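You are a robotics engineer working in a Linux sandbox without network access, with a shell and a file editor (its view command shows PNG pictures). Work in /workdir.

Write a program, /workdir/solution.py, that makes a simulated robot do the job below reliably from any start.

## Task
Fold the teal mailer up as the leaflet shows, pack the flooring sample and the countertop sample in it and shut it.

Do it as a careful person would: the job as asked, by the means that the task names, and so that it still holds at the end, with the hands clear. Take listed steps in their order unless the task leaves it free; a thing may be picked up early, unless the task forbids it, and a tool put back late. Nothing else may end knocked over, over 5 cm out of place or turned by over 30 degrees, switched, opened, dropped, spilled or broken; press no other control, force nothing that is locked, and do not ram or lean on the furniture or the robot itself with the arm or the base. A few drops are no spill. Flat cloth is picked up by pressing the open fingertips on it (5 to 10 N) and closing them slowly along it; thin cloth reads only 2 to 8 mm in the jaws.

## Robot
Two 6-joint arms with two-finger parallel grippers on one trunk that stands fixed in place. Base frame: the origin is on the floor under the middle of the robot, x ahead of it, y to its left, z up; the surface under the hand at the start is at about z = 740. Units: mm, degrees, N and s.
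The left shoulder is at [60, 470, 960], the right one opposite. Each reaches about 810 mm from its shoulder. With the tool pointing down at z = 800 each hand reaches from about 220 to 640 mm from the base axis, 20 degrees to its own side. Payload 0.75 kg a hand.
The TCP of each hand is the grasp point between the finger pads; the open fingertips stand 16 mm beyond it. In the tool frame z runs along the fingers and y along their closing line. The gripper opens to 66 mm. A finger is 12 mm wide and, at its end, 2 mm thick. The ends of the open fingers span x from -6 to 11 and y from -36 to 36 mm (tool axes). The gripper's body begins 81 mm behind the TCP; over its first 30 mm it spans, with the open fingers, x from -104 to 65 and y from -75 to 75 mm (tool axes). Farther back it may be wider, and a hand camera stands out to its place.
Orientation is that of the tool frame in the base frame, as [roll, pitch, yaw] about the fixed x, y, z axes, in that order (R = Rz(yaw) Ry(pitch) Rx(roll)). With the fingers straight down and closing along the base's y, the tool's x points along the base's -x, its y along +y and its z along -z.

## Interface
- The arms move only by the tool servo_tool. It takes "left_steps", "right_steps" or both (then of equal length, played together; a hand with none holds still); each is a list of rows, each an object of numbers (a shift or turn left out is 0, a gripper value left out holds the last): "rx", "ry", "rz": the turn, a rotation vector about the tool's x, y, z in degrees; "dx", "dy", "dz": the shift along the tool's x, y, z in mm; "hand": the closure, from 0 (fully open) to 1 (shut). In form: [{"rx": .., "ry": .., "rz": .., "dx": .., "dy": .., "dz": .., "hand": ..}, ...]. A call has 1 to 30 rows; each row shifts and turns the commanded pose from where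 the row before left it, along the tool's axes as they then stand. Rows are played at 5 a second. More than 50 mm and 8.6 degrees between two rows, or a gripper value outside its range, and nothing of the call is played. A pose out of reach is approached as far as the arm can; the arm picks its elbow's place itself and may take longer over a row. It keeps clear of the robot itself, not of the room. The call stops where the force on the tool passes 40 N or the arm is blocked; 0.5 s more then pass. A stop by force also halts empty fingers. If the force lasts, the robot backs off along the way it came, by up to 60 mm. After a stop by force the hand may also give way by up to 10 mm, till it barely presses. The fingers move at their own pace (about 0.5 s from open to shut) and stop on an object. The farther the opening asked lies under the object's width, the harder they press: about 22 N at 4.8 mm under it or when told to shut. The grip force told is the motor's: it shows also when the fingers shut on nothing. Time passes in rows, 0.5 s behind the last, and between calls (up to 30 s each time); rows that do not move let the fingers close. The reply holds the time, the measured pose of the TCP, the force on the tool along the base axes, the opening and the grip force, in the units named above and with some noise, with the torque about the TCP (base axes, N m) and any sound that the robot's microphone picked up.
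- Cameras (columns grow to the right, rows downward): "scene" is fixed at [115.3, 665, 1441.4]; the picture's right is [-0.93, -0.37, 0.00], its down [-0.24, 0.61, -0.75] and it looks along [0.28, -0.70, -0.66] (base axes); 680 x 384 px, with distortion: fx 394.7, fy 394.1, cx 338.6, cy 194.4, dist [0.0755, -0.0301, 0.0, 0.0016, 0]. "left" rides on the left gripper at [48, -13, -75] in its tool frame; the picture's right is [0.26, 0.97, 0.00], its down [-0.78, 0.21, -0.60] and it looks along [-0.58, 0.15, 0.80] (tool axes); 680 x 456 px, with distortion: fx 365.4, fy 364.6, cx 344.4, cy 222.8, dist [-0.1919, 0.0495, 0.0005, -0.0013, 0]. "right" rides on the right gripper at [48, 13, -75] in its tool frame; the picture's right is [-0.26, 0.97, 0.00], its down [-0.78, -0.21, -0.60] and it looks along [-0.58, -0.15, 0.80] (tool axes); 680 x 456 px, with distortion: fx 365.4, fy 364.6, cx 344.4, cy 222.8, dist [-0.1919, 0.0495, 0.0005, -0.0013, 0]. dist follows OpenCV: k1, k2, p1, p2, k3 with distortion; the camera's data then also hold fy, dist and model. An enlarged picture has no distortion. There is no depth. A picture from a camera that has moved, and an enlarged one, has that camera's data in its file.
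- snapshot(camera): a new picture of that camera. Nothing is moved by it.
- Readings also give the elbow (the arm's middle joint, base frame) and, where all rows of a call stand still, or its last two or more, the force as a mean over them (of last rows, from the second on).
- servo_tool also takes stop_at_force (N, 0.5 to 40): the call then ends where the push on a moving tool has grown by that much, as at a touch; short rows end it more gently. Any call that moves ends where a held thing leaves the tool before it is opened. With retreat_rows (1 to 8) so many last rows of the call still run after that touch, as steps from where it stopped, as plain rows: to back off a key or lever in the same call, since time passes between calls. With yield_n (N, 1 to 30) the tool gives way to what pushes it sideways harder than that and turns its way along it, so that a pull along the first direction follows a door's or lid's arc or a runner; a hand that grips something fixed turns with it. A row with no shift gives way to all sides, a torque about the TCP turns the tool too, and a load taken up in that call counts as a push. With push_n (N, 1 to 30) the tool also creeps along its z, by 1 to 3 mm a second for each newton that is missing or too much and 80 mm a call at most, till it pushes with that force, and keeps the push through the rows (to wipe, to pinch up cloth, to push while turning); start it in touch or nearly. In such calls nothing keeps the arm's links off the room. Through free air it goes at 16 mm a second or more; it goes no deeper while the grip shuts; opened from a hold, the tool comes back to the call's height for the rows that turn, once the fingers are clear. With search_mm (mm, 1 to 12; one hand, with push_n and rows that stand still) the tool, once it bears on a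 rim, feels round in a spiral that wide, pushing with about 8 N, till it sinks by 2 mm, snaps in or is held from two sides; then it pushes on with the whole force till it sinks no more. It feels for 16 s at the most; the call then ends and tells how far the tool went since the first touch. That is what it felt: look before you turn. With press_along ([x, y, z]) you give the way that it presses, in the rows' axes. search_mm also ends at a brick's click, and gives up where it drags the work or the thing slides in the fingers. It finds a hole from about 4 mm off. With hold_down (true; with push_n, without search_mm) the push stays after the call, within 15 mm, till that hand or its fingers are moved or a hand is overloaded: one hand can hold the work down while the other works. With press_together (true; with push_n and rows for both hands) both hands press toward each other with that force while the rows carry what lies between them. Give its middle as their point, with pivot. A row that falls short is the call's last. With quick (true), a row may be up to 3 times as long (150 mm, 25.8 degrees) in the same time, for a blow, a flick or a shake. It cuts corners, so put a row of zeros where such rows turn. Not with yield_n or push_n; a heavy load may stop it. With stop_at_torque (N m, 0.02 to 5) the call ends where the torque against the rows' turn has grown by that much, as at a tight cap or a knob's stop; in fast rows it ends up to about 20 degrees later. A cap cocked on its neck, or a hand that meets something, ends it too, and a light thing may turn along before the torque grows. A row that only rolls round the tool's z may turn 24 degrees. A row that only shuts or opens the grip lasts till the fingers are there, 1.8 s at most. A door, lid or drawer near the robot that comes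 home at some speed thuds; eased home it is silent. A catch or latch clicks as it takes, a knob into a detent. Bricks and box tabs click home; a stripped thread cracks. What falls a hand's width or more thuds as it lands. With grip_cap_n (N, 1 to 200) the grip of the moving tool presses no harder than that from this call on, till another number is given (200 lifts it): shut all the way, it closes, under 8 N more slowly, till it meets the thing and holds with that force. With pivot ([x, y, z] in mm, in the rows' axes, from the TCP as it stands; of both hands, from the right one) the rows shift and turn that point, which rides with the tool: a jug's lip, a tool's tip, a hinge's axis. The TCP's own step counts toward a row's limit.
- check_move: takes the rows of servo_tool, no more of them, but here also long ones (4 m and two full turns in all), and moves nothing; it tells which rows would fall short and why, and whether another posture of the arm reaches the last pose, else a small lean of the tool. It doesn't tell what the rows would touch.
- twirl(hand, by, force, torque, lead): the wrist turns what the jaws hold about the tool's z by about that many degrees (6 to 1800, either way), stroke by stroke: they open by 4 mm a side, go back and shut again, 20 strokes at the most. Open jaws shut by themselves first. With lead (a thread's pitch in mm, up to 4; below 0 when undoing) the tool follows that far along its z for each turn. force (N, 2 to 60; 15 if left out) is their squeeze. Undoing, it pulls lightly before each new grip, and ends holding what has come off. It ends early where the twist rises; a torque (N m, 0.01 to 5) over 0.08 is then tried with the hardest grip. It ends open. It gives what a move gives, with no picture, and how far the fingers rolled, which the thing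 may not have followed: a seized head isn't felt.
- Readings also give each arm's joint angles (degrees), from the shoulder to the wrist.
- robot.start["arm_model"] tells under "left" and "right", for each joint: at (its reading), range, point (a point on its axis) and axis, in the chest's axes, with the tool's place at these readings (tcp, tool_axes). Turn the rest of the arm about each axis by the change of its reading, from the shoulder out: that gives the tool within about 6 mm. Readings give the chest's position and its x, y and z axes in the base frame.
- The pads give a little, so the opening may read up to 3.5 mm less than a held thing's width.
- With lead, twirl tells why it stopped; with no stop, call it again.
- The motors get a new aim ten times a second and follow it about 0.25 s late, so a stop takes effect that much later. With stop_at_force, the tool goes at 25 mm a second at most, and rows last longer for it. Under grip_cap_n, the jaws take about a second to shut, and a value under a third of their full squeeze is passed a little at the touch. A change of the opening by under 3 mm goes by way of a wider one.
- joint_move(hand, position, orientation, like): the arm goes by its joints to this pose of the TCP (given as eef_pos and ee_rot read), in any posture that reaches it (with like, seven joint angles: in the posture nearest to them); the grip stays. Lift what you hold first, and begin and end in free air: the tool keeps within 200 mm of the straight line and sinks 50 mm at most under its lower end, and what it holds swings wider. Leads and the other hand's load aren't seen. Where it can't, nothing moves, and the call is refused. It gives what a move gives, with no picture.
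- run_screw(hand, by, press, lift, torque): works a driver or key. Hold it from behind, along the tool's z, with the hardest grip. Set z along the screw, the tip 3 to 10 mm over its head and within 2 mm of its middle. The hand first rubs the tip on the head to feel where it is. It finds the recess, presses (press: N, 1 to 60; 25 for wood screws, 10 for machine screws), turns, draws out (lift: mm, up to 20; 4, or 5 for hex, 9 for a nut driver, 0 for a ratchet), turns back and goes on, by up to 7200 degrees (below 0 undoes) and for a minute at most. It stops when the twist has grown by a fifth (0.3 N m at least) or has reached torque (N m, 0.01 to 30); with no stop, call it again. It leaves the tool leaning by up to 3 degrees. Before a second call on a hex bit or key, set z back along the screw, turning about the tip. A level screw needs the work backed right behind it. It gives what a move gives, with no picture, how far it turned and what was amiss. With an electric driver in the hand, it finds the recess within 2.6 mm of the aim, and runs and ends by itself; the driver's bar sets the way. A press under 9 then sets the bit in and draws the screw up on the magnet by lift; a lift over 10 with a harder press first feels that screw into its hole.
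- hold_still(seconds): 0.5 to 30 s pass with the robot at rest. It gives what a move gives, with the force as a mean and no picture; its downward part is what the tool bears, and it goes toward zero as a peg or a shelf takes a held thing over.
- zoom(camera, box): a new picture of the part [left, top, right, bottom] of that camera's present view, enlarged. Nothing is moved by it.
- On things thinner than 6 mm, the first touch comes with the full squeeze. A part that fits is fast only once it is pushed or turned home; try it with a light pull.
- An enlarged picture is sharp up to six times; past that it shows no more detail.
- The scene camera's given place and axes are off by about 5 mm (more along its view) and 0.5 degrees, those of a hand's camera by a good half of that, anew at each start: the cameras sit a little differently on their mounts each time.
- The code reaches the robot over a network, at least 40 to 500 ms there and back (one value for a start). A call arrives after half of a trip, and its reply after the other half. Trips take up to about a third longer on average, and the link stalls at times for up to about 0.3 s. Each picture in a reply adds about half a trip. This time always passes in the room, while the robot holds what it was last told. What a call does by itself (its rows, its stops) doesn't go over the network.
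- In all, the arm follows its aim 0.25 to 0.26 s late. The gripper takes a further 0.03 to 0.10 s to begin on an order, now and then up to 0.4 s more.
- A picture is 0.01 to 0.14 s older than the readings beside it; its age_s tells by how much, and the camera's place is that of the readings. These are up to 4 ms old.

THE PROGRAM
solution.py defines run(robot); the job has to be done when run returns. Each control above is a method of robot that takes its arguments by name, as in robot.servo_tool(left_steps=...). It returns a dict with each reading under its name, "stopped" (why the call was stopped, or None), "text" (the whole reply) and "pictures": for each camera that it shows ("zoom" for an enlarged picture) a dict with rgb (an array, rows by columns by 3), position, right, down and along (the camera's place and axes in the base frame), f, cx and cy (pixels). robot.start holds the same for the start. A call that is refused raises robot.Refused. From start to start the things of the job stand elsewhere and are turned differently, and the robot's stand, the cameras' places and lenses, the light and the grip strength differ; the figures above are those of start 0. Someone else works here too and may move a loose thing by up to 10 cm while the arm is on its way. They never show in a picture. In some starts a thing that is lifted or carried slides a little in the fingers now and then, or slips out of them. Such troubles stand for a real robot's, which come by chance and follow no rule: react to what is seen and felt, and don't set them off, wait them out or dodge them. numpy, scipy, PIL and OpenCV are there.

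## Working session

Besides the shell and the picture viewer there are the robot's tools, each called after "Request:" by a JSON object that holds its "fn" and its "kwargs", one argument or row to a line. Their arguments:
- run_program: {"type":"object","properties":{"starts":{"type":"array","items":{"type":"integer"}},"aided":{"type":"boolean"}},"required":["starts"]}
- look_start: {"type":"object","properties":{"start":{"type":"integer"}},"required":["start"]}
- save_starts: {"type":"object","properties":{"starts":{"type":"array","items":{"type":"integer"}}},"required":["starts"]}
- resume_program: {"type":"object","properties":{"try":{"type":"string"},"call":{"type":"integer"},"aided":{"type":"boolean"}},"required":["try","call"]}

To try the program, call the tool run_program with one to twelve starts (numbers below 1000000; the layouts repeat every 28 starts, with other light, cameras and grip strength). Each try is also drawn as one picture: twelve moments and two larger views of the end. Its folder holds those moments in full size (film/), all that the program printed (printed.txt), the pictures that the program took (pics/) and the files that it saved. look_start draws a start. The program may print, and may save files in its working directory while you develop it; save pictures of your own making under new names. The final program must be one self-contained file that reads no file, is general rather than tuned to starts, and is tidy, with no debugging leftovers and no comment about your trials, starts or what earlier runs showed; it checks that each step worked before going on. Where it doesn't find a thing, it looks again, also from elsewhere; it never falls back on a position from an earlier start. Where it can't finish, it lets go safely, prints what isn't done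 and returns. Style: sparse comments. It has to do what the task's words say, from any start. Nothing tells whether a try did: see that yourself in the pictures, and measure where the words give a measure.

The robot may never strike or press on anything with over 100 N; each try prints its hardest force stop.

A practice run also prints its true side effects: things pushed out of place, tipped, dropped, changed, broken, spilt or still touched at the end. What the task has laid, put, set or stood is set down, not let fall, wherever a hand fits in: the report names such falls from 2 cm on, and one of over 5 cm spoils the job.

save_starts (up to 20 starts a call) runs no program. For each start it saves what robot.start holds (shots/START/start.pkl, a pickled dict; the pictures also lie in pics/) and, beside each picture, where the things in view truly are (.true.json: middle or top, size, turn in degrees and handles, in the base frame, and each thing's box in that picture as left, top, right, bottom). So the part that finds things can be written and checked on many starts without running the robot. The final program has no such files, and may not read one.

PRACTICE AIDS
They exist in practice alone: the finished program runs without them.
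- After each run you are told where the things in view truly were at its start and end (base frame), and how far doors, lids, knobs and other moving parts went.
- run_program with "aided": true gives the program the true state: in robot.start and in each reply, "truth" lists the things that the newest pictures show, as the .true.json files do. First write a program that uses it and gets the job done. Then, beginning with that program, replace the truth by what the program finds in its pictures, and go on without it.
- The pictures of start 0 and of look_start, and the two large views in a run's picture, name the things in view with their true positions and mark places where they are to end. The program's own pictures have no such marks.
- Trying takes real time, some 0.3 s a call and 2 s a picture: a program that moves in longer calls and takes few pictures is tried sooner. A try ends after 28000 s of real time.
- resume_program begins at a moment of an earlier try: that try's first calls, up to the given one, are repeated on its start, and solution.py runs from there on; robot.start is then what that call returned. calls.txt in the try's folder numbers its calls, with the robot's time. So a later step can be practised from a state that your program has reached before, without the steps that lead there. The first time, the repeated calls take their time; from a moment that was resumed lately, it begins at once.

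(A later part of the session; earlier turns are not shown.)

```bash
cd /workdir; ls dev; ls runs | tail -5
```

```text
D4.pkl
a1.py
a2.py
a3.py
a4.py
a5.py
a6.py
a7.py
a8.py
a9.py
b1.py
b2.py
b3.py
blank.png
c1.py
c2.py
c3.py
dry.py
e1.py
e10.py
e11.py
e2.py
e3.py
e4.py
e5.py
e5b.py
e6.py
e7.py
e8.py
e9.py
geo.py
lib0.py
lib1.py
lib2.py
lp.py
mk.py
mont.py
ov.py
ov0.png
ov1.png
p1.py
q.py
s1.py
s2.py
s3.py
s4.py
s5.py
s9.py
t.png
t1.py
060_start4
061_start4
062_start4
063_start4
064_start4
```

```bash
cd /workdir; cat dev/lib2.py
```

```text
import numpy as np, cv2, time, pickle
from scipy.spatial.transform import Rotation as Rot
np.set_printoptions(precision=1,suppress=True,linewidth=200)
SIDE={'left':1,'right':-1}
FLANGE=np.array([[0,0,1],[0,1,0],[-1,0,0.]])
def unit(v):
    v=np.asarray(v,float); return v/np.linalg.norm(v)
def rot(axis,deg): return Rot.from_rotvec(unit(axis)*np.radians(deg)).as_matrix()
def frame(z,x=None,y=None):
    z=unit(z)
    if x is not None:
        x=np.asarray(x,float); x=unit(x-z*(x@z)); y=np.cross(z,x)
    else:
        y=np.asarray(y,float); y=unit(y-z*(y@z)); x=np.cross(y,z)
    return np.c_[x,y,z]
def Rx(a): c,s=np.cos(a),np.sin(a); return np.array([[1,0,0],[0,c,-s],[0,s,c]])
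def Ry(a): c,s=np.cos(a),np.sin(a); return np.array([[c,0,s],[0,1,0],[-s,0,c]])
def Rz(a): c,s=np.cos(a),np.sin(a); return np.array([[c,-s,0],[s,c,0],[0,0,1]])
def fk(side,q):
    sg=SIDE[side]; q=np.radians(q)
    R=Rz(-sg*q[0])@Ry(q[1]); p=np.array([60,470*sg,960.])+R@[59.55,0,300]
    R=R@Ry(q[2]-np.pi/2); p=p+R[:,0]*300
    R=R@Rx(-sg*q[3])@Ry(q[4])@Rx(-sg*q[5])
    return p+R[:,0]*199.8,R@FLANGE
def ik(side,p,R,near):
    sg=SIDE[side]
    w=p-R[:,2]*199.8-[60,470*sg,960]; a=np.arctan2(w[1],w[0]); r=np.hypot(w[0],w[1]); L1=np.hypot(59.55,300); off=np.arctan2(59.55,300)
    d=np.hypot(r,w[2]); e=np.arccos(np.clip((d*d-L1*L1-9e4)/(600*L1),-1,1))
    q2=np.arctan2(r,w[2])-np.arctan2(300*np.sin(e),L1+300*np.cos(e))-off; q3=e+off
    M=(Rz(a)@Ry(q2+q3-np.pi/2)).T@R@FLANGE.T
    b=np.arccos(np.clip(M[0,0],-1,1)); a4=np.arctan2(M[1,0],-M[2,0]); a6=np.arctan2(M[0,1],M[0,2])
    c=[np.degrees([-sg*a,q2,q3,-sg*x,y,-sg*z]) for x,y,z in ((a4,b,a6),(a4+np.pi,-b,a6+np.pi))]
    c=[near+(k-near+180)%360-180 for k in c]
    return min(c,key=lambda k:np.abs(k-near).sum())
def pose(r,h): return np.array(r[h+'_eef_pos'],float), Rot.from_euler('xyz',r[h+'_ee_rot'],degrees=True).as_matrix()
LOG=[]
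GIVE=np.array([.2,.2,.16,.8,.42,1.])
TIP=np.array([5.5,0,16.])
def gravity(q):
    q=np.radians(q); a=q[1]+q[2]-np.pi/2
    r1=59.55*np.cos(q[1])+300*np.sin(q[1]); r2=300*np.cos(a); r3=75*(np.cos(a)*np.cos(q[4])-np.sin(a)*np.sin(q[4])*np.cos(q[3]))
    g3=.75*r2/2+.95*(r2+r3)
    return np.array([0,(.48+1.7)*r1+g3,g3,0,0,0])*.00981
def lag(q):
    g=gravity(q); return g*[0,.16,.13,0,0,0],np.array([.2,.42,.2,.22,.3,.25])+.1*np.abs(g)
class Arm:
    def __init__(s,h,r):
        s.h=h; s.tip=TIP.copy(); s.off=np.zeros(6); s.read(r); s.cmd=(pose(r,h)[0]+[0,0,8],np.diag([-1.,1,-1])); s.qc=s.q.copy(); s.qd=s.q.copy(); s.slack=np.zeros(6); s.bias=np.zeros(6); s.load=np.zeros(6); s.grip=1-r[h+'_finger_gap']/66.1; s.grip=float(np.clip(s.grip,0,1))
    def read(s,r):
        s.q=ik(s.h,*pose(r,s.h),np.array(r[s.h+'_joint angles'])[[0,1,3,4,5,6]]); s.F=np.array(r[s.h+'_contact_force']); s.gap=r[s.h+'_finger_gap']
    def true(s,q=None):
        p,R=fk(s.h,(s.q if q is None else q)+s.off); return p+R@s.tip,R
    def joints(s,p,R): return ik(s.h,p-R@s.tip,R,s.qd+s.off)-s.off
    def jac(s,q=None):
        q=s.q if q is None else q; p=s.true(q)[0]
        return np.array([(s.true(q+d*.01)[0]-p)/np.radians(.01) for d in np.eye(6)]).T
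    def rebase(s):
        p=s.true()[0]; s.qd=s.joints(p,s.true(s.qd)[1]); return p
    def resync(s):
        sag,band=lag(s.q); s.cmd=fk(s.h,s.q+s.slack*band-sag+s.load); s.bias=np.zeros(6)
    def row(s,qc=None):
        if qc is None: sag,band=lag(s.qd); qc=s.qd+s.slack*band-sag+s.load+s.bias
        p,R=fk(s.h,qc); p0,R0=s.cmd; d=R0.T@(p-p0); w=np.degrees(Rot.from_matrix(R0.T@R).as_rotvec()); s.cmd=(p,R); s.qc=qc
        return dict(dx=d[0],dy=d[1],dz=d[2],rx=w[0],ry=w[1],rz=w[2],hand=s.grip,at=(p,R))
    def rows(s,way,step,turn):
        out=[]; p,R=s.true(s.qd)
        for w in way:
            p1=np.asarray(w[0],float); R1=R if w[1] is None else w[1]
            g0=s.grip; g1=w[2] if len(w)>2 and w[2] is not None else g0
            swing=Rot.align_vectors(R1[:,2],R[:,2])[0].as_rotvec(); twist=Rot.from_matrix((Rot.from_rotvec(swing).as_matrix()@R).T@R1).as_rotvec()[2]
            end=s.qd[5]-SIDE[s.h]*np.degrees(twist); goal=ik(s.h,p1-R1@s.tip,R1,np.r_[s.qd[:5],end])[5]
            if abs(goal)>180: twist+=2*np.pi*np.sign(goal)*SIDE[s.h]
            n=int(max(1,np.ceil(np.linalg.norm(p1-p)/step),np.ceil(np.degrees(np.hypot(np.linalg.norm(swing),twist))/turn)))
            for t in np.arange(1,n+1)/n:
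                q=s.joints(p+(p1-p)*t,Rot.from_rotvec(swing*t).as_matrix()@R@Rz(twist*t)); s.grip=float(g0+(g1-g0)*t)
                load=s.load if len(w)<4 else GIVE*(s.jac(q).T@np.asarray(w[3],float))/1000
                s.slack=np.clip(s.slack+(q-s.qd+(load-s.load)*((load-s.load)*load>0))/.12,-1,1); s.qd=q; s.load=load
                out.append(s.row())
            p,R=p1,R1
        return out
def split(r):
    d=np.array([r.get(k,0) for k in ('dx','dy','dz')]); w=np.array([r.get(k,0) for k in ('rx','ry','rz')]); n=int(max(np.linalg.norm(d)/49,np.linalg.norm(w)/8.5))+1
    T=Rot.from_rotvec(np.radians(w)/n)
    return [dict(zip(('dx','dy','dz','rx','ry','rz'),[*(T**-i).apply(d)/n,*w/n]),hand=r['hand'],at=r['at']) for i in range(n)]
class Bot:
    def __init__(s,robot):
        s.n=0; s.z={}; s.robot=robot; s.r=robot.start; s.a={h:Arm(h,s.r) for h in SIDE}
    def sync(s,h,cmd):
        s.n+=1; s.r=s.robot.joint_move(hand=h,position=cmd[0].tolist(),orientation=Rot.from_matrix(cmd[1]).as_euler('xyz',degrees=True).tolist(),like=s.r[h+'_joint angles'])
    def play(s,rows,rest=0,**kw):
        rows={h:[x for r in v for x in split(r)] for h,v in rows.items()}
        n=max(map(len,rows.values()))+rest; i=0
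        for h in rows: rows[h]+=[dict(hand=s.a[h].grip,at=s.a[h].cmd)]*(n-len(rows[h]))
        while i<n:
            s.n+=1; s.r=s.robot.servo_tool(**{h+'_steps':[{k:x for k,x in r.items() if k!='at'} for r in v[i:i+30]] for h,v in rows.items()},**kw); stop=s.r['stopped']
            extra=[l for l in s.r['text'].split('\n') if not l.startswith(('t:','stop','left_','right_','chest','left joints','right joints'))]
            if stop or extra: print('  !!',s.n,stop,extra)
            assert 'out of reach' not in s.r['text']
            if not stop: i+=30
            elif 'held thing' in stop:
                i+=int(stop.split()[3])
                for h in rows: s.sync(h,rows[h][i-1]['at'])
            else:
                for h in rows:
                    a=s.a[h]; a.read(s.r); a.qd=a.q.copy(); a.slack=np.zeros(6); a.load=np.zeros(6); a.row(); s.sync(h,a.cmd)
                break
        for h,a in s.a.items(): a.read(s.r)
        LOG.append(('state',s.n,pickle.dumps(({h:vars(a) for h,a in s.a.items()},s.c,s.M,s.z))))
        LOG.append(('go',{h:a.cmd for h,a in s.a.items()},{k:v for k,v in s.r.items() if k!='pictures'}))
        return s.r
    def go(s,left=None,right=None,step=30,turn=5.5,rest=0,**kw):
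        return s.play({h:s.a[h].rows(w,step,turn) for h,w in (('left',left),('right',right)) if w is not None},rest,**kw)
    def settle(s,*hs,tol=.8,n=4):
        for _ in range(n):
            rows={}
            for h in hs:
                a=s.a[h]
                if np.linalg.norm(a.true()[0]-a.true(a.qd)[0])>tol:
                    e=a.qd-a.q; m=np.abs(e)>.06; same=a.slack*np.sign(e)>.6
                    a.bias=a.bias+e*m*np.where(same,1,.5); a.slack=np.where(m,np.sign(e),a.slack); rows[h]=[a.row()]
            if not rows: break
            s.play(rows)
    def touch(s,h,d=(0,0,-1),far=20,step=1.5,rise=4):
        a=s.a[h]; d=unit(d); p,R=a.true(a.qd); base=[]
        for k in range(1,int(far/step)+1):
            s.go(**{h:[(p+d*k*step,R)]}); f=-a.F@d
            if len(base)>=2 and f>np.median(base[-3:])+rise:
                a.qd=a.q.copy(); return a.true()[0]
            base.append(f)
    def calm(s,h,keep=0):
        s.a[h].slack=s.a[h].slack*keep; s.play({h:[s.a[h].row()]})
    def press(s,h,F):
        s.go(**{h:[(*s.a[h].true(s.a[h].qd),None,F)]})
    def place(s,r):
        m=thing(r,'teal mailer')
        if m and m['tilt']<5: s.c=np.array([*m['centre'][:2],740.]); s.M=rot((0,0,1),m['yaw'])
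    def show(s,h,tag=''):
        a=s.a[h]; p,R=a.true(); c,C=a.true(a.qd)
        f=lambda v:'(%s)'%' '.join('%.1f'%x for x in v); print(s.n,tag,h[0],'tip',f(s.local(p)),'e',f(s.M.T@(p-c)),'F',f(s.M.T@a.F),angles(s.r),*(['gap',a.gap] if 1<a.gap<64 else []))
    def F(s,z,**k): return frame(s.M@z,**{a:s.M@v for a,v in k.items()})
    def local(s,p): return s.M.T@(p-s.c)
    def world(s,u,v,z): return s.c+s.M@[u,v,z]
    def snap(s,cam,tag=''):
        s.n+=1; r=s.robot.snapshot(camera=cam); LOG.append(('pic',tag,cam,r['pictures'][cam],{k:v for k,v in s.r.items() if k!='pictures'},r.get('truth'))); return r
    def zoom(s,cam,box,tag=''):
        s.n+=1; r=s.robot.zoom(camera=cam,box=[int(b) for b in box]); LOG.append(('zoom',tag,cam,r['pictures']['zoom'],{k:v for k,v in s.r.items() if k!='pictures'},r.get('truth'))); return r
    def watch(s,P=None,size=330):
        c=s.robot.start['pictures'].get('scene',SCENE) if 'pictures' in s.robot.start else SCENE
        q=np.array([c['right'],c['down'],c['along']])@((s.world(0,30,40) if P is None else P)-c['position']); x,y=q[:2]/q[2]*c['f']+[c['cx'],c['cy']]; w=size/2/q[2]*c['f']
        r=s.zoom('scene',[max(0,x-w),max(0,y-w*.6),min(679,x+w),min(383,y+w*.6)]); print('   ',angles(r)); return r
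SCENE=None
def angles(r):
    T=r.get('truth') or []; m=thing(r,'teal mailer')
    short=lambda n:''.join(w[0] for w in n.split()[2:])+('g' if n.endswith('wing') else '')
    return ('M%d,%d,%d/%d/%d '%(*m['centre'],m['yaw'],m['tilt']) if m else '')+' '.join(sorted(f"{short(t['name'])}={t['now']:.0f}" for t in T if 'now' in t and 'mailer' in t['name'] and abs(t['now'])>.5))
def thing(r,name):
    for t in r.get('truth') or []:
        if t['name']==name: return t
def start4(robot):
    global SCENE
    SCENE=dict(SCENE4)
    b=Bot(robot); b.c=np.array([339,38,740.]); b.M=rot((0,0,1),-88.8)
    b.a['left'].off=np.array([1.1,.4,-.6,-1.9,-.6,-.2]); b.a['right'].off=np.array([-.4,1.1,-1.1,0,1.4,-3.7])
    if RESUME:
        b.n,st=RESUME; A,b.c,b.M,b.z=pickle.loads(st)
        for h in A:
            a=b.a[h]; vars(a).update(A[h]); p=a.true()[0]; a.read(robot.start) if RESUME[0] and 'truth' in robot.start and robot.start['t']>1 else 0
            if np.linalg.norm(a.true()[0]-p)>6: print('resync',h,a.true()[0]-p); a.resync()
    return b
RESUME=None
def run(robot):
    t0=time.time()
    try: main(robot)
    except Exception as e: import traceback; print('FAIL',repr(e),[(f.name,f.lineno) for f in traceback.extract_tb(e.__traceback__)][2:])
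    finally: print('real',round(time.time()-t0)); pickle.dump(LOG,open('log.pkl','wb'))
SCENE4={k:np.array(v) for k,v in {'position': [249.2, -635.4, 1550.5], 'right': [0.9766, -0.2153, 0.0], 'down': [-0.1613, -0.7319, -0.662], 'along': [0.1425, 0.6465, -0.7495], 'f': 371.8, 'cx': 338.6, 'cy': 194.4} .items()}
```

```bash
cd /workdir; cat dev/s1.py dev/s2.py
```

```text
DRY=False
HAND={1:'right',-1:'left'}
UP=np.array([0,0,1.]); FREE=(0,0,0)
def cs(a): return np.cos(np.radians(a)),np.sin(np.radians(a))
def ang(b,name):
    t=thing(b.r,'teal mailer '+name); return t['now'] if t else -99
def land(b,force=8,step=2.5,**start):
    go=dict(start); k=0
    P={h:b.a[h].true(b.a[h].qd) for h in start}
    while go and k<10:
        k+=1; z={h:b.a[h].true()[0][2] for h in go}
        b.go(**{h:[(P[h][0]-UP*k*step,P[h][1])] for h in go})
        go={h:1 for h in go if k==1 or z[h]-b.a[h].true()[0][2]>.45*step}
    b.go(**{h:[(b.a[h].rebase(),None,None,-force*UP)] for h in start})
def holdpose(b,s,lean=30):
    c,n=cs(lean); return frame((0,s*n,-c),x=(-1,0,0))
def leaning(b,s,lean):
    c,n=cs(lean); return b.F((-s*n,0,-c),x=(0,-1,0))
def hold(b,spots,force=18,lean=30,pose=holdpose):
    for s in spots: b.a[HAND[s]].tip=TIP.copy()
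    b.go(**{HAND[s]:[(b.world(*uv,90),pose(b,s,lean),1,FREE),(b.world(*uv,7),None)] for s,uv in spots.items()})
    land(b,force,**{HAND[s]:1 for s in spots})
    if force>10:
        for s in spots: b.calm(HAND[s])
def lift(b,*hs,z=90):
    w={}
    for h in hs:
        p,R=b.a[h].true(b.a[h].qd); w[h]=[(p+3*UP,R,None,FREE),(np.array((p[0],p[1],740+z)),R)]
    b.go(**w)
def park(b,s,x=330,y=230,z=900):
    b.a[HAND[s]].tip=TIP.copy(); b.go(**{HAND[s]:[((x,-s*y,z),holdpose(b,s,20),None,FREE)]})
def drag(b,c,yaw):
    for _ in range(3):
        if np.linalg.norm(b.c[:2]-c)<10 and abs(np.degrees(np.arctan2(b.M[1,0],b.M[0,0]))-yaw)<4: return
        slide(b,c,yaw)
def slide(b,c,yaw,v=35):
    hold(b,{1:(125,v),-1:(-125,v)},10,15)
    uv={h:b.local(b.a[h].true()[0]) for h in SIDE}; y0=np.degrees(np.arctan2(b.M[1,0],b.M[0,0])); c0=b.c; c=np.array([*c,740.])
    n=int(2+abs(yaw-y0)/8)
    b.go(**{h:[(c0+(c-c0)*t+rot(UP,y0+(yaw-y0)*t)@uv[h],None,None,-15*UP) for t in np.arange(1,n+1)/n] for h in SIDE},step=10)
    lift(b,'left','right'); b.c=c; b.M=rot(UP,yaw); b.place(b.r); print(b.n,'drag',angles(b.r))
FLAP={'tuck flap':(1,(42,231),(0,1),59,0),'front wall':(1,(55,-56.6),(0,-1),65,0)}
for s,w in HAND.items():
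    FLAP.update({w+' lid wing':(s,(s*81.8,186),(s,0),54.7,0),w+' back ear':(s,(s*90,82),(s,0),50.2,0),w+' inner wall':(s,(s*165,0),(s,0),61,0)})
def strain(a,p,R):
    q=ik(a.h,p,R,np.array([40,30,70,0,60,60.])); d=np.linalg.norm(p-R[:,2]*199.8-[60,470*SIDE[a.h],960])
    return (max(0,d-540)/15)**2+(max(0,30-q[4])/8)**2+(max(0,abs(q[5])-150)/15)**2
class Flap:
    def __init__(f,b,name,lean=0,m=1):
        s,H,n,f.L,_=FLAP[name]; f.h=HAND[s]; f.H=b.world(*H,0); f.n=b.M@[*n,0]
        side=b.M@((0,-1,0) if n[0] else (s,0,0)); c,k=cs(lean)
        f.R0=frame(-c*UP-k*side,x=m*side); f.sg=np.sign(f.R0[:,1]@f.n); f.x=5.5+5*m*np.sign(lean); f.lean=lean
    @staticmethod
    def best(b,name,keys,prefer=0,m=1):
        def cost(f):
            a=b.a[f.h]; return max(strain(a,f.at(x,0)-f.R(t)@[5.5,f.sg*33,16],f.R(t)) for x,t in keys(f.L))
        return min(((cost(f)+((k-prefer)/20)**2,k,f) for k in range(-20,41,5) for f in [Flap(b,name,k,m)]),key=lambda c:c[:2])[2]
    def R(f,tilt): return rot(np.cross(UP,f.n),tilt)@f.R0
    def at(f,a,z): return f.H+a*f.n+z*UP
def pry(b,name,top=30,cap=11,down=21,push=4,wait=10,m=1,rate=2.5):
    b.place(b.r); f=Flap.best(b,name,lambda L:[(L+8,6),(L-10,-top)],0,m); h=f.h; a=b.a[h]; edge=np.array([f.x,f.sg*33,16]); back=edge*[1,-1,1]; a.tip=edge; load=-down*UP
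    b.go(**{h:[(f.at(f.L+9,70),f.R(6),0,FREE),(f.at(f.L+9,b.z.get(h,0)+4),None)]}); land(b,12,**{h:1}); E=a.true()[0]; b.z[name]=b.z[h]=E[2]-740
    a.tip=back; P=E+f.R(2.6)@(back-edge); b.go(**{h:[(P,f.R(2.6),0,-12*UP),(P,f.R(-1.5),0,-12*UP)]}); err=np.degrees((a.true()[0][2]-E[2]-2.6)/67)
    a.tip=edge; b.go(**{h:[(E,f.R(6+err),0,-6*UP),(E-f.n*18,None,0,-6*UP-3*f.n)]},step=5); E=a.rebase()
    a.tip=back; P=E+f.R(2.6+err)@(back-edge); b.go(**{h:[(P,f.R(2.6+err),0,-12*UP),(P,f.R(2+err),0,load)]})
    b.go(**{h:[(P-f.n*k,None,k/33,load-push*f.n) for k in range(4)]+[(P-f.n*3,None,1)]},rest=2,grip_cap_n=cap); g=a.gap
    a.tip=np.array([f.x,-f.sg*(g/2+1),16]); P=a.rebase(); out=[]
    for t in ((top/3,top*2/3,top) if SLOW else (top,)):
        b.go(**{h:[(P,f.R(-t),1,load-push*f.n)]},turn=2.5 if t<13 else rate,rest=(t==top)*wait); out.append('%.0f g%.1f'%(ang(b,name),a.gap))
    b.go(**{h:[(P,None,0,-3*UP),(P,None,0,FREE),(P+15*UP,None),(P+80*UP,f.R(0))]})
    b.c=b.c+f.n*((E-f.at(f.L,0))@f.n); m=thing(b.r,'teal mailer'); print('edge ref err',m and b.local(np.array(m['centre'])))
    print(b.n,name,f.lean,'z %.1f err %.1f gap %.1f'%(E[2]-740,err,g),out,angles(b.r)); assert DRY or ang(b,name)>3
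SLOW=True
def crease(length,t,r): return .074*length*(min(t,12)+.38*max(0,t-12))/r
CREASE={'tuck flap':154,'front wall':180,'left lid wing':109,'right lid wing':109,'left back ear':60,'right back ear':60}
def fold(b,name,wait,tilt=8,lean=0,end=176,slow=10):
    f=Flap.best(b,name,lambda L:[(L+6,tilt),(12-L,tilt)],lean,-1 if lean else 1); h=f.h; a=b.a[h]; a.tip=np.array([f.x,f.sg*33,16]); L=f.L; z=b.z.get(name,b.z[h]); R=f.R(tilt); c,k=cs(tilt); r=L-12
    arc=lambda t,r=r:f.at(r*cs(t)[0],z+2+r*cs(t)[1])
    push=lambda t:crease(CREASE[name],t,r)*(UP*cs(t)[0]-f.n*cs(t)[1])
    way=[(f.at(L*cs(t)[0]-2-12*k*min(1,t/12),z+max(0,L*cs(t)[1]-12*c)),R,0,-f.n*max(7,crease(CREASE[name],t,r))-UP*2*(t<10)) for t in range(4,76-tilt,7)]+[(arc(t),R,0,push(t)) for t in np.linspace(85-tilt,end,10)]
    b.go(**{h:[(f.at(L+7,80),R,0,FREE),(f.at(L+7,z+2),R),(f.at(L+6,z),R,0,-2*UP),(f.at(L-1,z),R,0,-2*UP-3*f.n)]}); b.show(h,'edge')
    b.go(**{h:way},step=slow); t=ang(b,name); b.show(h,'flat')
    b.n+=1; b.r=b.robot.hold_still(seconds=wait); t1=ang(b,name)
    b.go(**{h:[(arc(t),R,0,push(t)*max(0,t-110)/70) for t in range(end-16,79,-15)]+[(arc(75,L+8),R,0,FREE),(arc(80,L+45),R)]},step=20)
    print(b.n,name,f.lean,'flat %.0f %.0f'%(t,t1),angles(b.r)); assert DRY or t>100
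def s_drag1(b): b.place(b.r); drag(b,(260,-15),-106); park(b,-1)
def s_pryR(b):
    pry(b,'right lid wing'); pry(b,'right back ear',cap=8)
def s_pryT(b): pry(b,'tuck flap')
def s_foldR(b):
    b.place(b.r); hold(b,{-1:(-60,-10)},20); fold(b,'right back ear',5); lift(b,'left',z=20); hold(b,{-1:(-65,85)},20); fold(b,'right lid wing',8); lift(b,'left')
def s_foldT(b):
    b.place(b.r); hold(b,{-1:(-45,156)},22,32); fold(b,'tuck flap',8,2,lean=20); lift(b,'left'); park(b,-1)
def s_drag2(b): b.place(b.r); drag(b,(345,20),-64); park(b,1)
def s_pryL(b):
    pry(b,'left lid wing'); pry(b,'left back ear',cap=8)
def s_foldL(b):
    b.place(b.r); hold(b,{1:(60,-10)},20); fold(b,'left back ear',5); lift(b,'right',z=20); hold(b,{1:(45,45)},20); fold(b,'left lid wing',8); b.watch(); lift(b,'right')
def s_pryF(b): park(b,-1); pry(b,'front wall',24,12,20,3,15)
def s_foldF(b): b.place(b.r); hold(b,{-1:(-45,15)},23,32,leaning); fold(b,'front wall',8,5,lean=15,end=144,slow=2.5); lift(b,'left')
def steps(robot,*names):
    b=start4(robot)
    for n in names: print('==',n,'from call',b.n); globals()['s_'+n](b)
    print('== end',b.n)
def s_drag3(b): b.place(b.r); drag(b,(348,0),-90)
def grip(b,h,value,cap=200,rest=3):
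    b.a[h].grip=float(value); b.play({h:[b.a[h].row()]},rest=rest,grip_cap_n=cap)
def across(b,s,lean,tilt=0):
    c,k=cs(lean); return rot(b.M[:,0],tilt)@b.F((-s*k,0,-c),x=(-s,0,0))
def wallhold(b,s,u,tilt=0):
    h=HAND[s]; a=b.a[h]; a.tip=TIP.copy(); R=across(b,s,28,tilt); c,k=cs(tilt); P=b.world(u,-56.6-42*k,b.z[h]+42*c)
    b.go(**{h:[(P+60*UP-R[:,2]*30,R,.35,FREE),(P-R[:,2]*35,R),(P,R)]}); grip(b,h,1)
    b.go(**{h:[(a.rebase(),None,1,-16*UP)]}); b.calm(h); b.show(h,'wall')
def letgo(b,h,value=.4,far=60):
    a=b.a[h]; p,R=a.true(a.qd); b.go(**{h:[(p,R,None,FREE),(p,R,value),(p,R),(p,R),(p-R[:,2]*far,R)]})
def frontear(b,s):
    b.place(b.r); h=HAND[s]; a=b.a[h]; a.tip=TIP.copy(); R=across(b,s,15,2); r=35; z=b.z[h]+31
    def at(t,gap=None,dz=0):
        u,v=r*np.array(cs(t)); gap=max(0,v+10) if gap is None else gap
        return b.world(s*(90+u),-59+v-gap/2,z+dz),rot(b.M[:,0],np.interp(t,(-10,50),(-12,0)))@R,1-gap/66
    b.go(**{h:[(*at(-55,0,70),FREE),at(-55)]})
    for ts in ((-40,-25,-10,5,20,35,50),(60,75,90,105),(120,130,140)):
        b.go(**{h:[(*at(t),crease(60,max(0,t),r)*(b.M@[-s*cs(t)[1],cs(t)[0],0])*(t<125)) for t in ts]},step=12); b.show(h,'ear')
    b.go(**{h:[at(150,20),at(162,10),(at(180,0)[0]+b.M@[0,1.5,0],R,1)]},rest=25); b.show(h,'pinch')
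    b.go(**{h:[at(160,18),at(140),at(120),at(100),at(85),at(85,None,70)]},step=15); b.show(h,'done')
def s_earR(b): b.place(b.r); wallhold(b,-1,-45); frontear(b,1); letgo(b,'left'); b.watch()
def s_earL(b): b.place(b.r); park(b,-1); wallhold(b,1,40); frontear(b,-1); letgo(b,'right'); b.watch()

def carry(b,h,c,yaw):
    a=b.a[h]; b.place(b.r); p,R=a.true(a.qd); uv=b.local(p); R=b.M.T@R; y0=np.degrees(np.arctan2(b.M[1,0],b.M[0,0])); c0=b.c; c=np.array([*c,740.]); n=int(2+abs(yaw-y0)/8)
    b.go(**{h:[(c0+(c-c0)*t+rot(UP,y0+(yaw-y0)*t)@uv+UP,rot(UP,y0+(yaw-y0)*t)@R,None,FREE) for t in np.arange(1,n+1)/n]},step=8,turn=3); b.settle(h); b.c=c; b.M=rot(UP,yaw); b.show(h,'carried')
    b.go(**{h:[(a.rebase()-UP,None,1,-16*UP)]}); b.calm(h)
def s_earL2(b): carry(b,'right',(310,0),-90); frontear(b,-1); lift(b,'left',z=130); carry(b,'right',(308,25),-76); letgo(b,'right')
def s_wh(b): wallhold(b,1,40)
```

```bash
cd /workdir; cat dev/s3.py dev/s4.py dev/s5.py dev/mk.py
```

```text
def s_dragA(b): b.place(b.r); drag(b,(305,0),-90)
def s_dragB(b): b.place(b.r); drag(b,(384,0),-90)
def s_backR(b): park(b,-1); pry(b,'right back ear',cap=8); b.place(b.r); hold(b,{-1:(-50,10)},20); fold(b,'right back ear',6); lift(b,'left')
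def s_backL(b): park(b,1); pry(b,'left back ear',cap=8); b.place(b.r); hold(b,{1:(50,10)},20); fold(b,'left back ear',6); lift(b,'right')
def along(b,lean,tilt=0,m=1):
    c,k=cs(lean); return rot(b.M[:,1],tilt)@b.F((0,k,-c),x=(0,-m,0))
def earpoint(b,s,t,a,d,u=88):
    c,k=cs(t); return b.world(s*u,56.6+a*c-d*k,b.z[HAND[s]]+1.5+a*k+d*c)
def swing(b,s,up,out,start,end,lean,m):
    h=HAND[s]; a=b.a[h]; a.tip=TIP.copy(); at=lambda t:earpoint(b,s,t,up,out,86); R=lambda t:along(b,lean+t-end,0,m)
    b.go(**{h:[(at(start)+40*UP-R(start)[:,2]*30,R(start),.55,FREE),(at(start)-R(start)[:,2]*30,None),(at(start),None)]}); b.settle(h); grip(b,h,1); b.show(h,'pinch')
    off=a.true()[0]-at(start); load=lambda t:-UP*np.interp(t,(0,60,90),(5,12,16))
    for ks in np.array_split(np.linspace(start,end,13)[1:],3):
        b.go(**{h:[(at(k)+off,R(k),1,load(k)) for k in ks]},step=2.5,turn=2.5); b.show(h,'raise')
    return lambda k:(at(k)+off,R(k),1)
def stroke(b,start,end,lean):
    b.place(b.r); at=swing(b,-1,14,34,start,end,lean,1); rest=.65*(end-12)
    b.n+=1; b.r=b.robot.hold_still(seconds=4); b.show('left','held')
    b.go(left=[(*at(t),-UP*(t-rest)/3) for t in np.linspace(end,rest+8,4)[1:]],step=5); letgo(b,'left',.55,45); b.show('left','off')
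def s_raise1(b): park(b,1); stroke(b,0,58,38); stroke(b,29,86,34)
def s_dragF(b): b.place(b.r); drag(b,(340,15),-62)
def s_dragC(b): b.place(b.r); drag(b,(302,25),-75)
def s_pryF(b): park(b,-1); pry(b,'front wall',21,12,20,3,10,-1,.6)
def s_foldF(b): hold(b,{-1:(-40,18)},23,35,holdpose); fold(b,'front wall',10,12,lean=15,end=154,slow=2.5); lift(b,"left")
def s_pryIR(b): park(b,-1); pry(b,'right inner wall',30,9)
def s_pryIL(b): pry(b,'left inner wall',30,9)
def upright(b,s,lean): return rot(UP,s*25)@across(b,s,lean,8)
def haul(b,s,up=42,out=33,lean=-46,end=95):
    b.place(b.r); h=HAND[s]; a=b.a[h]; a.tip=TIP.copy(); at=lambda t:earpoint(b,s,t,up,out,87); R=lambda t:along(b,lean+min(t,88),0,1); z=R(0)[:,2]
    b.go(**{h:[(at(0)+70*UP,R(35),.55,FREE),(at(0)+25*UP,None),(at(0),R(0))]}); b.settle(h); grip(b,h,1); b.show(h,'pinch')
    off=a.true()[0]-at(0)
    for ks in np.array_split(np.linspace(0,end,13)[1:],3):
        b.go(**{h:[(at(k)+off,R(k),1,-UP*np.interp(k,(40,80),(2,10))) for k in ks]},step=2.5,turn=2); b.show(h,'raise')
    b.calm(h); b.show(h,'calm')
def s_raise(b): b.place(b.r); wallhold(b,1,40); haul(b,-1); letgo(b,'right',.4,90); b.show('left','alone')
def sidepose(b,s,lean,v,twist,m=-1):
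    def at(u,z,beta,g=66,F=(0,0),k=0):
        R=rot(b.M[:,1],s*beta)@along(b,lean,0,m)@rot(UP,-s*twist*min(1,beta/10)); c,n=cs(beta); k=(k-.5)*g
        return b.world(s*(u+k*c),v,b.z[HAND[s]]+z-k*n),R,1-g/66,-F[0]*s*b.M[:,0]-F[1]*UP
    return at
def phase1(b,s):
    b.place(b.r); h=HAND[s]; b.a[h].tip=TIP.copy(); at=sidepose(b,s,0,-8,0,1)
    def arc(t):
        c,k=cs(t); r=np.interp(t,(0,45),(122,106)); return at(95+r*c,4+r*k,45,66,(2*k,0))
    b.go(**{h:[at(240,110,30),at(240,25,45),at(238,5,45)]}); b.show(h,'start')
    for ts in ((0,),(8,16,24,32),(42,52,62,72),(82,92)):
        b.go(**{h:[arc(t) for t in ts]},step=6); b.show(h,'lift')
    b.n+=1; b.r=b.robot.hold_still(seconds=4)
    b.go(**{h:[arc(70),arc(50),at(200,75,45),at(235,90,40)]},step=12); b.show(h,'up')
def phase2(b,s):
    b.place(b.r); h=HAND[s]; at=sidepose(b,s,8,-8,0,1); I=lambda u,z,beta,g,F=(0,0):at(u,z,beta,g,F,1)
    b.go(**{h:[I(215,110,35,20),I(205,66,35,20)]}); b.show(h,'round')
    for way in ([I(175,68,35,20),I(150,84,35,25),I(122,97,30,33),I(96,101,24,42,(2,0))],[I(80,99,22,42,(2,1)),I(66,90,22,42,(2,2))],[I(58,78,22,42,(2,2)),I(56,66,22,42,(2,3))]):
        b.go(**{h:way},step=5); b.show(h,'over')
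def staple(b,s):
    b.place(b.r); h=HAND[s]; at=sidepose(b,s,8,-8,0,1); I=lambda u,z,beta,g,F=(0,0):at(u,z,beta,g,F,1)
    for way in ([I(56,52,14,40,(2,2))],[I(55,20,0,40,(2,2))],[I(70,18,0,25,(2,0))],[I(80,18,0,15)],[(*I(85,18,0,10)[:2],1,FREE)]):
        b.go(**{h:way},step=3,rest=2,grip_cap_n=200); b.show(h,'staple')
    b.watch(); letgo(b,h,.6,80); b.show(h,'off')
def s_stR(b): staple(b,1)
def s_p1R(b): phase1(b,1)
def s_p2R(b): phase2(b,1)

def lidpoint(b,t,u,r,off=0):
    c,k=cs(t); return b.world(u,56.6-r*k-off*c,66.7+r*c-off*k)
def lidback(b,h,u,end=-60):
    b.place(b.r); b.a[h].tip=TIP.copy(); R=rot(b.M[:,1],30*SIDE[h]*-1)@along(b,22)
    b.go(**{h:[(lidpoint(b,15,u+70,145),R,1,FREE),(lidpoint(b,8,u,145),R)]})
    b.go(**{h:[(lidpoint(b,t,u,150,6),R) for t in np.linspace(0,end,8)]},step=7,rest=20); b.show(h,'lid')
    b.go(**{h:[(lidpoint(b,t,u,145,6),R) for t in np.linspace(end,-15,4)]+[(lidpoint(b,0,u+100,150),R)]},step=15); b.show(h,'lid')
def s_lid(b): b.press('left',-19*UP); b.calm('left'); b.show('left','firm'); lidback(b,'right',-5)
import sys,pickle,glob
src=open('dev/lib2.py').read()+''.join(open(f).read() for f in sorted(glob.glob('dev/s[0-9].py')))
src+=f"def main(robot): steps(robot,*{sys.argv[1].split(',')})\n"
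if len(sys.argv)>2:
    d=glob.glob(f'runs/{int(sys.argv[2]):03d}_*')[0]; st=[l for l in pickle.load(open(d+'/log.pkl','rb')) if l[0]=='state' and l[1]<=int(sys.argv[3])][-1]
    src+=f'RESUME=({int(sys.argv[3])},{st[2]!r})\n'; print(d,st[1])
open('solution.py','w').write(src)
```

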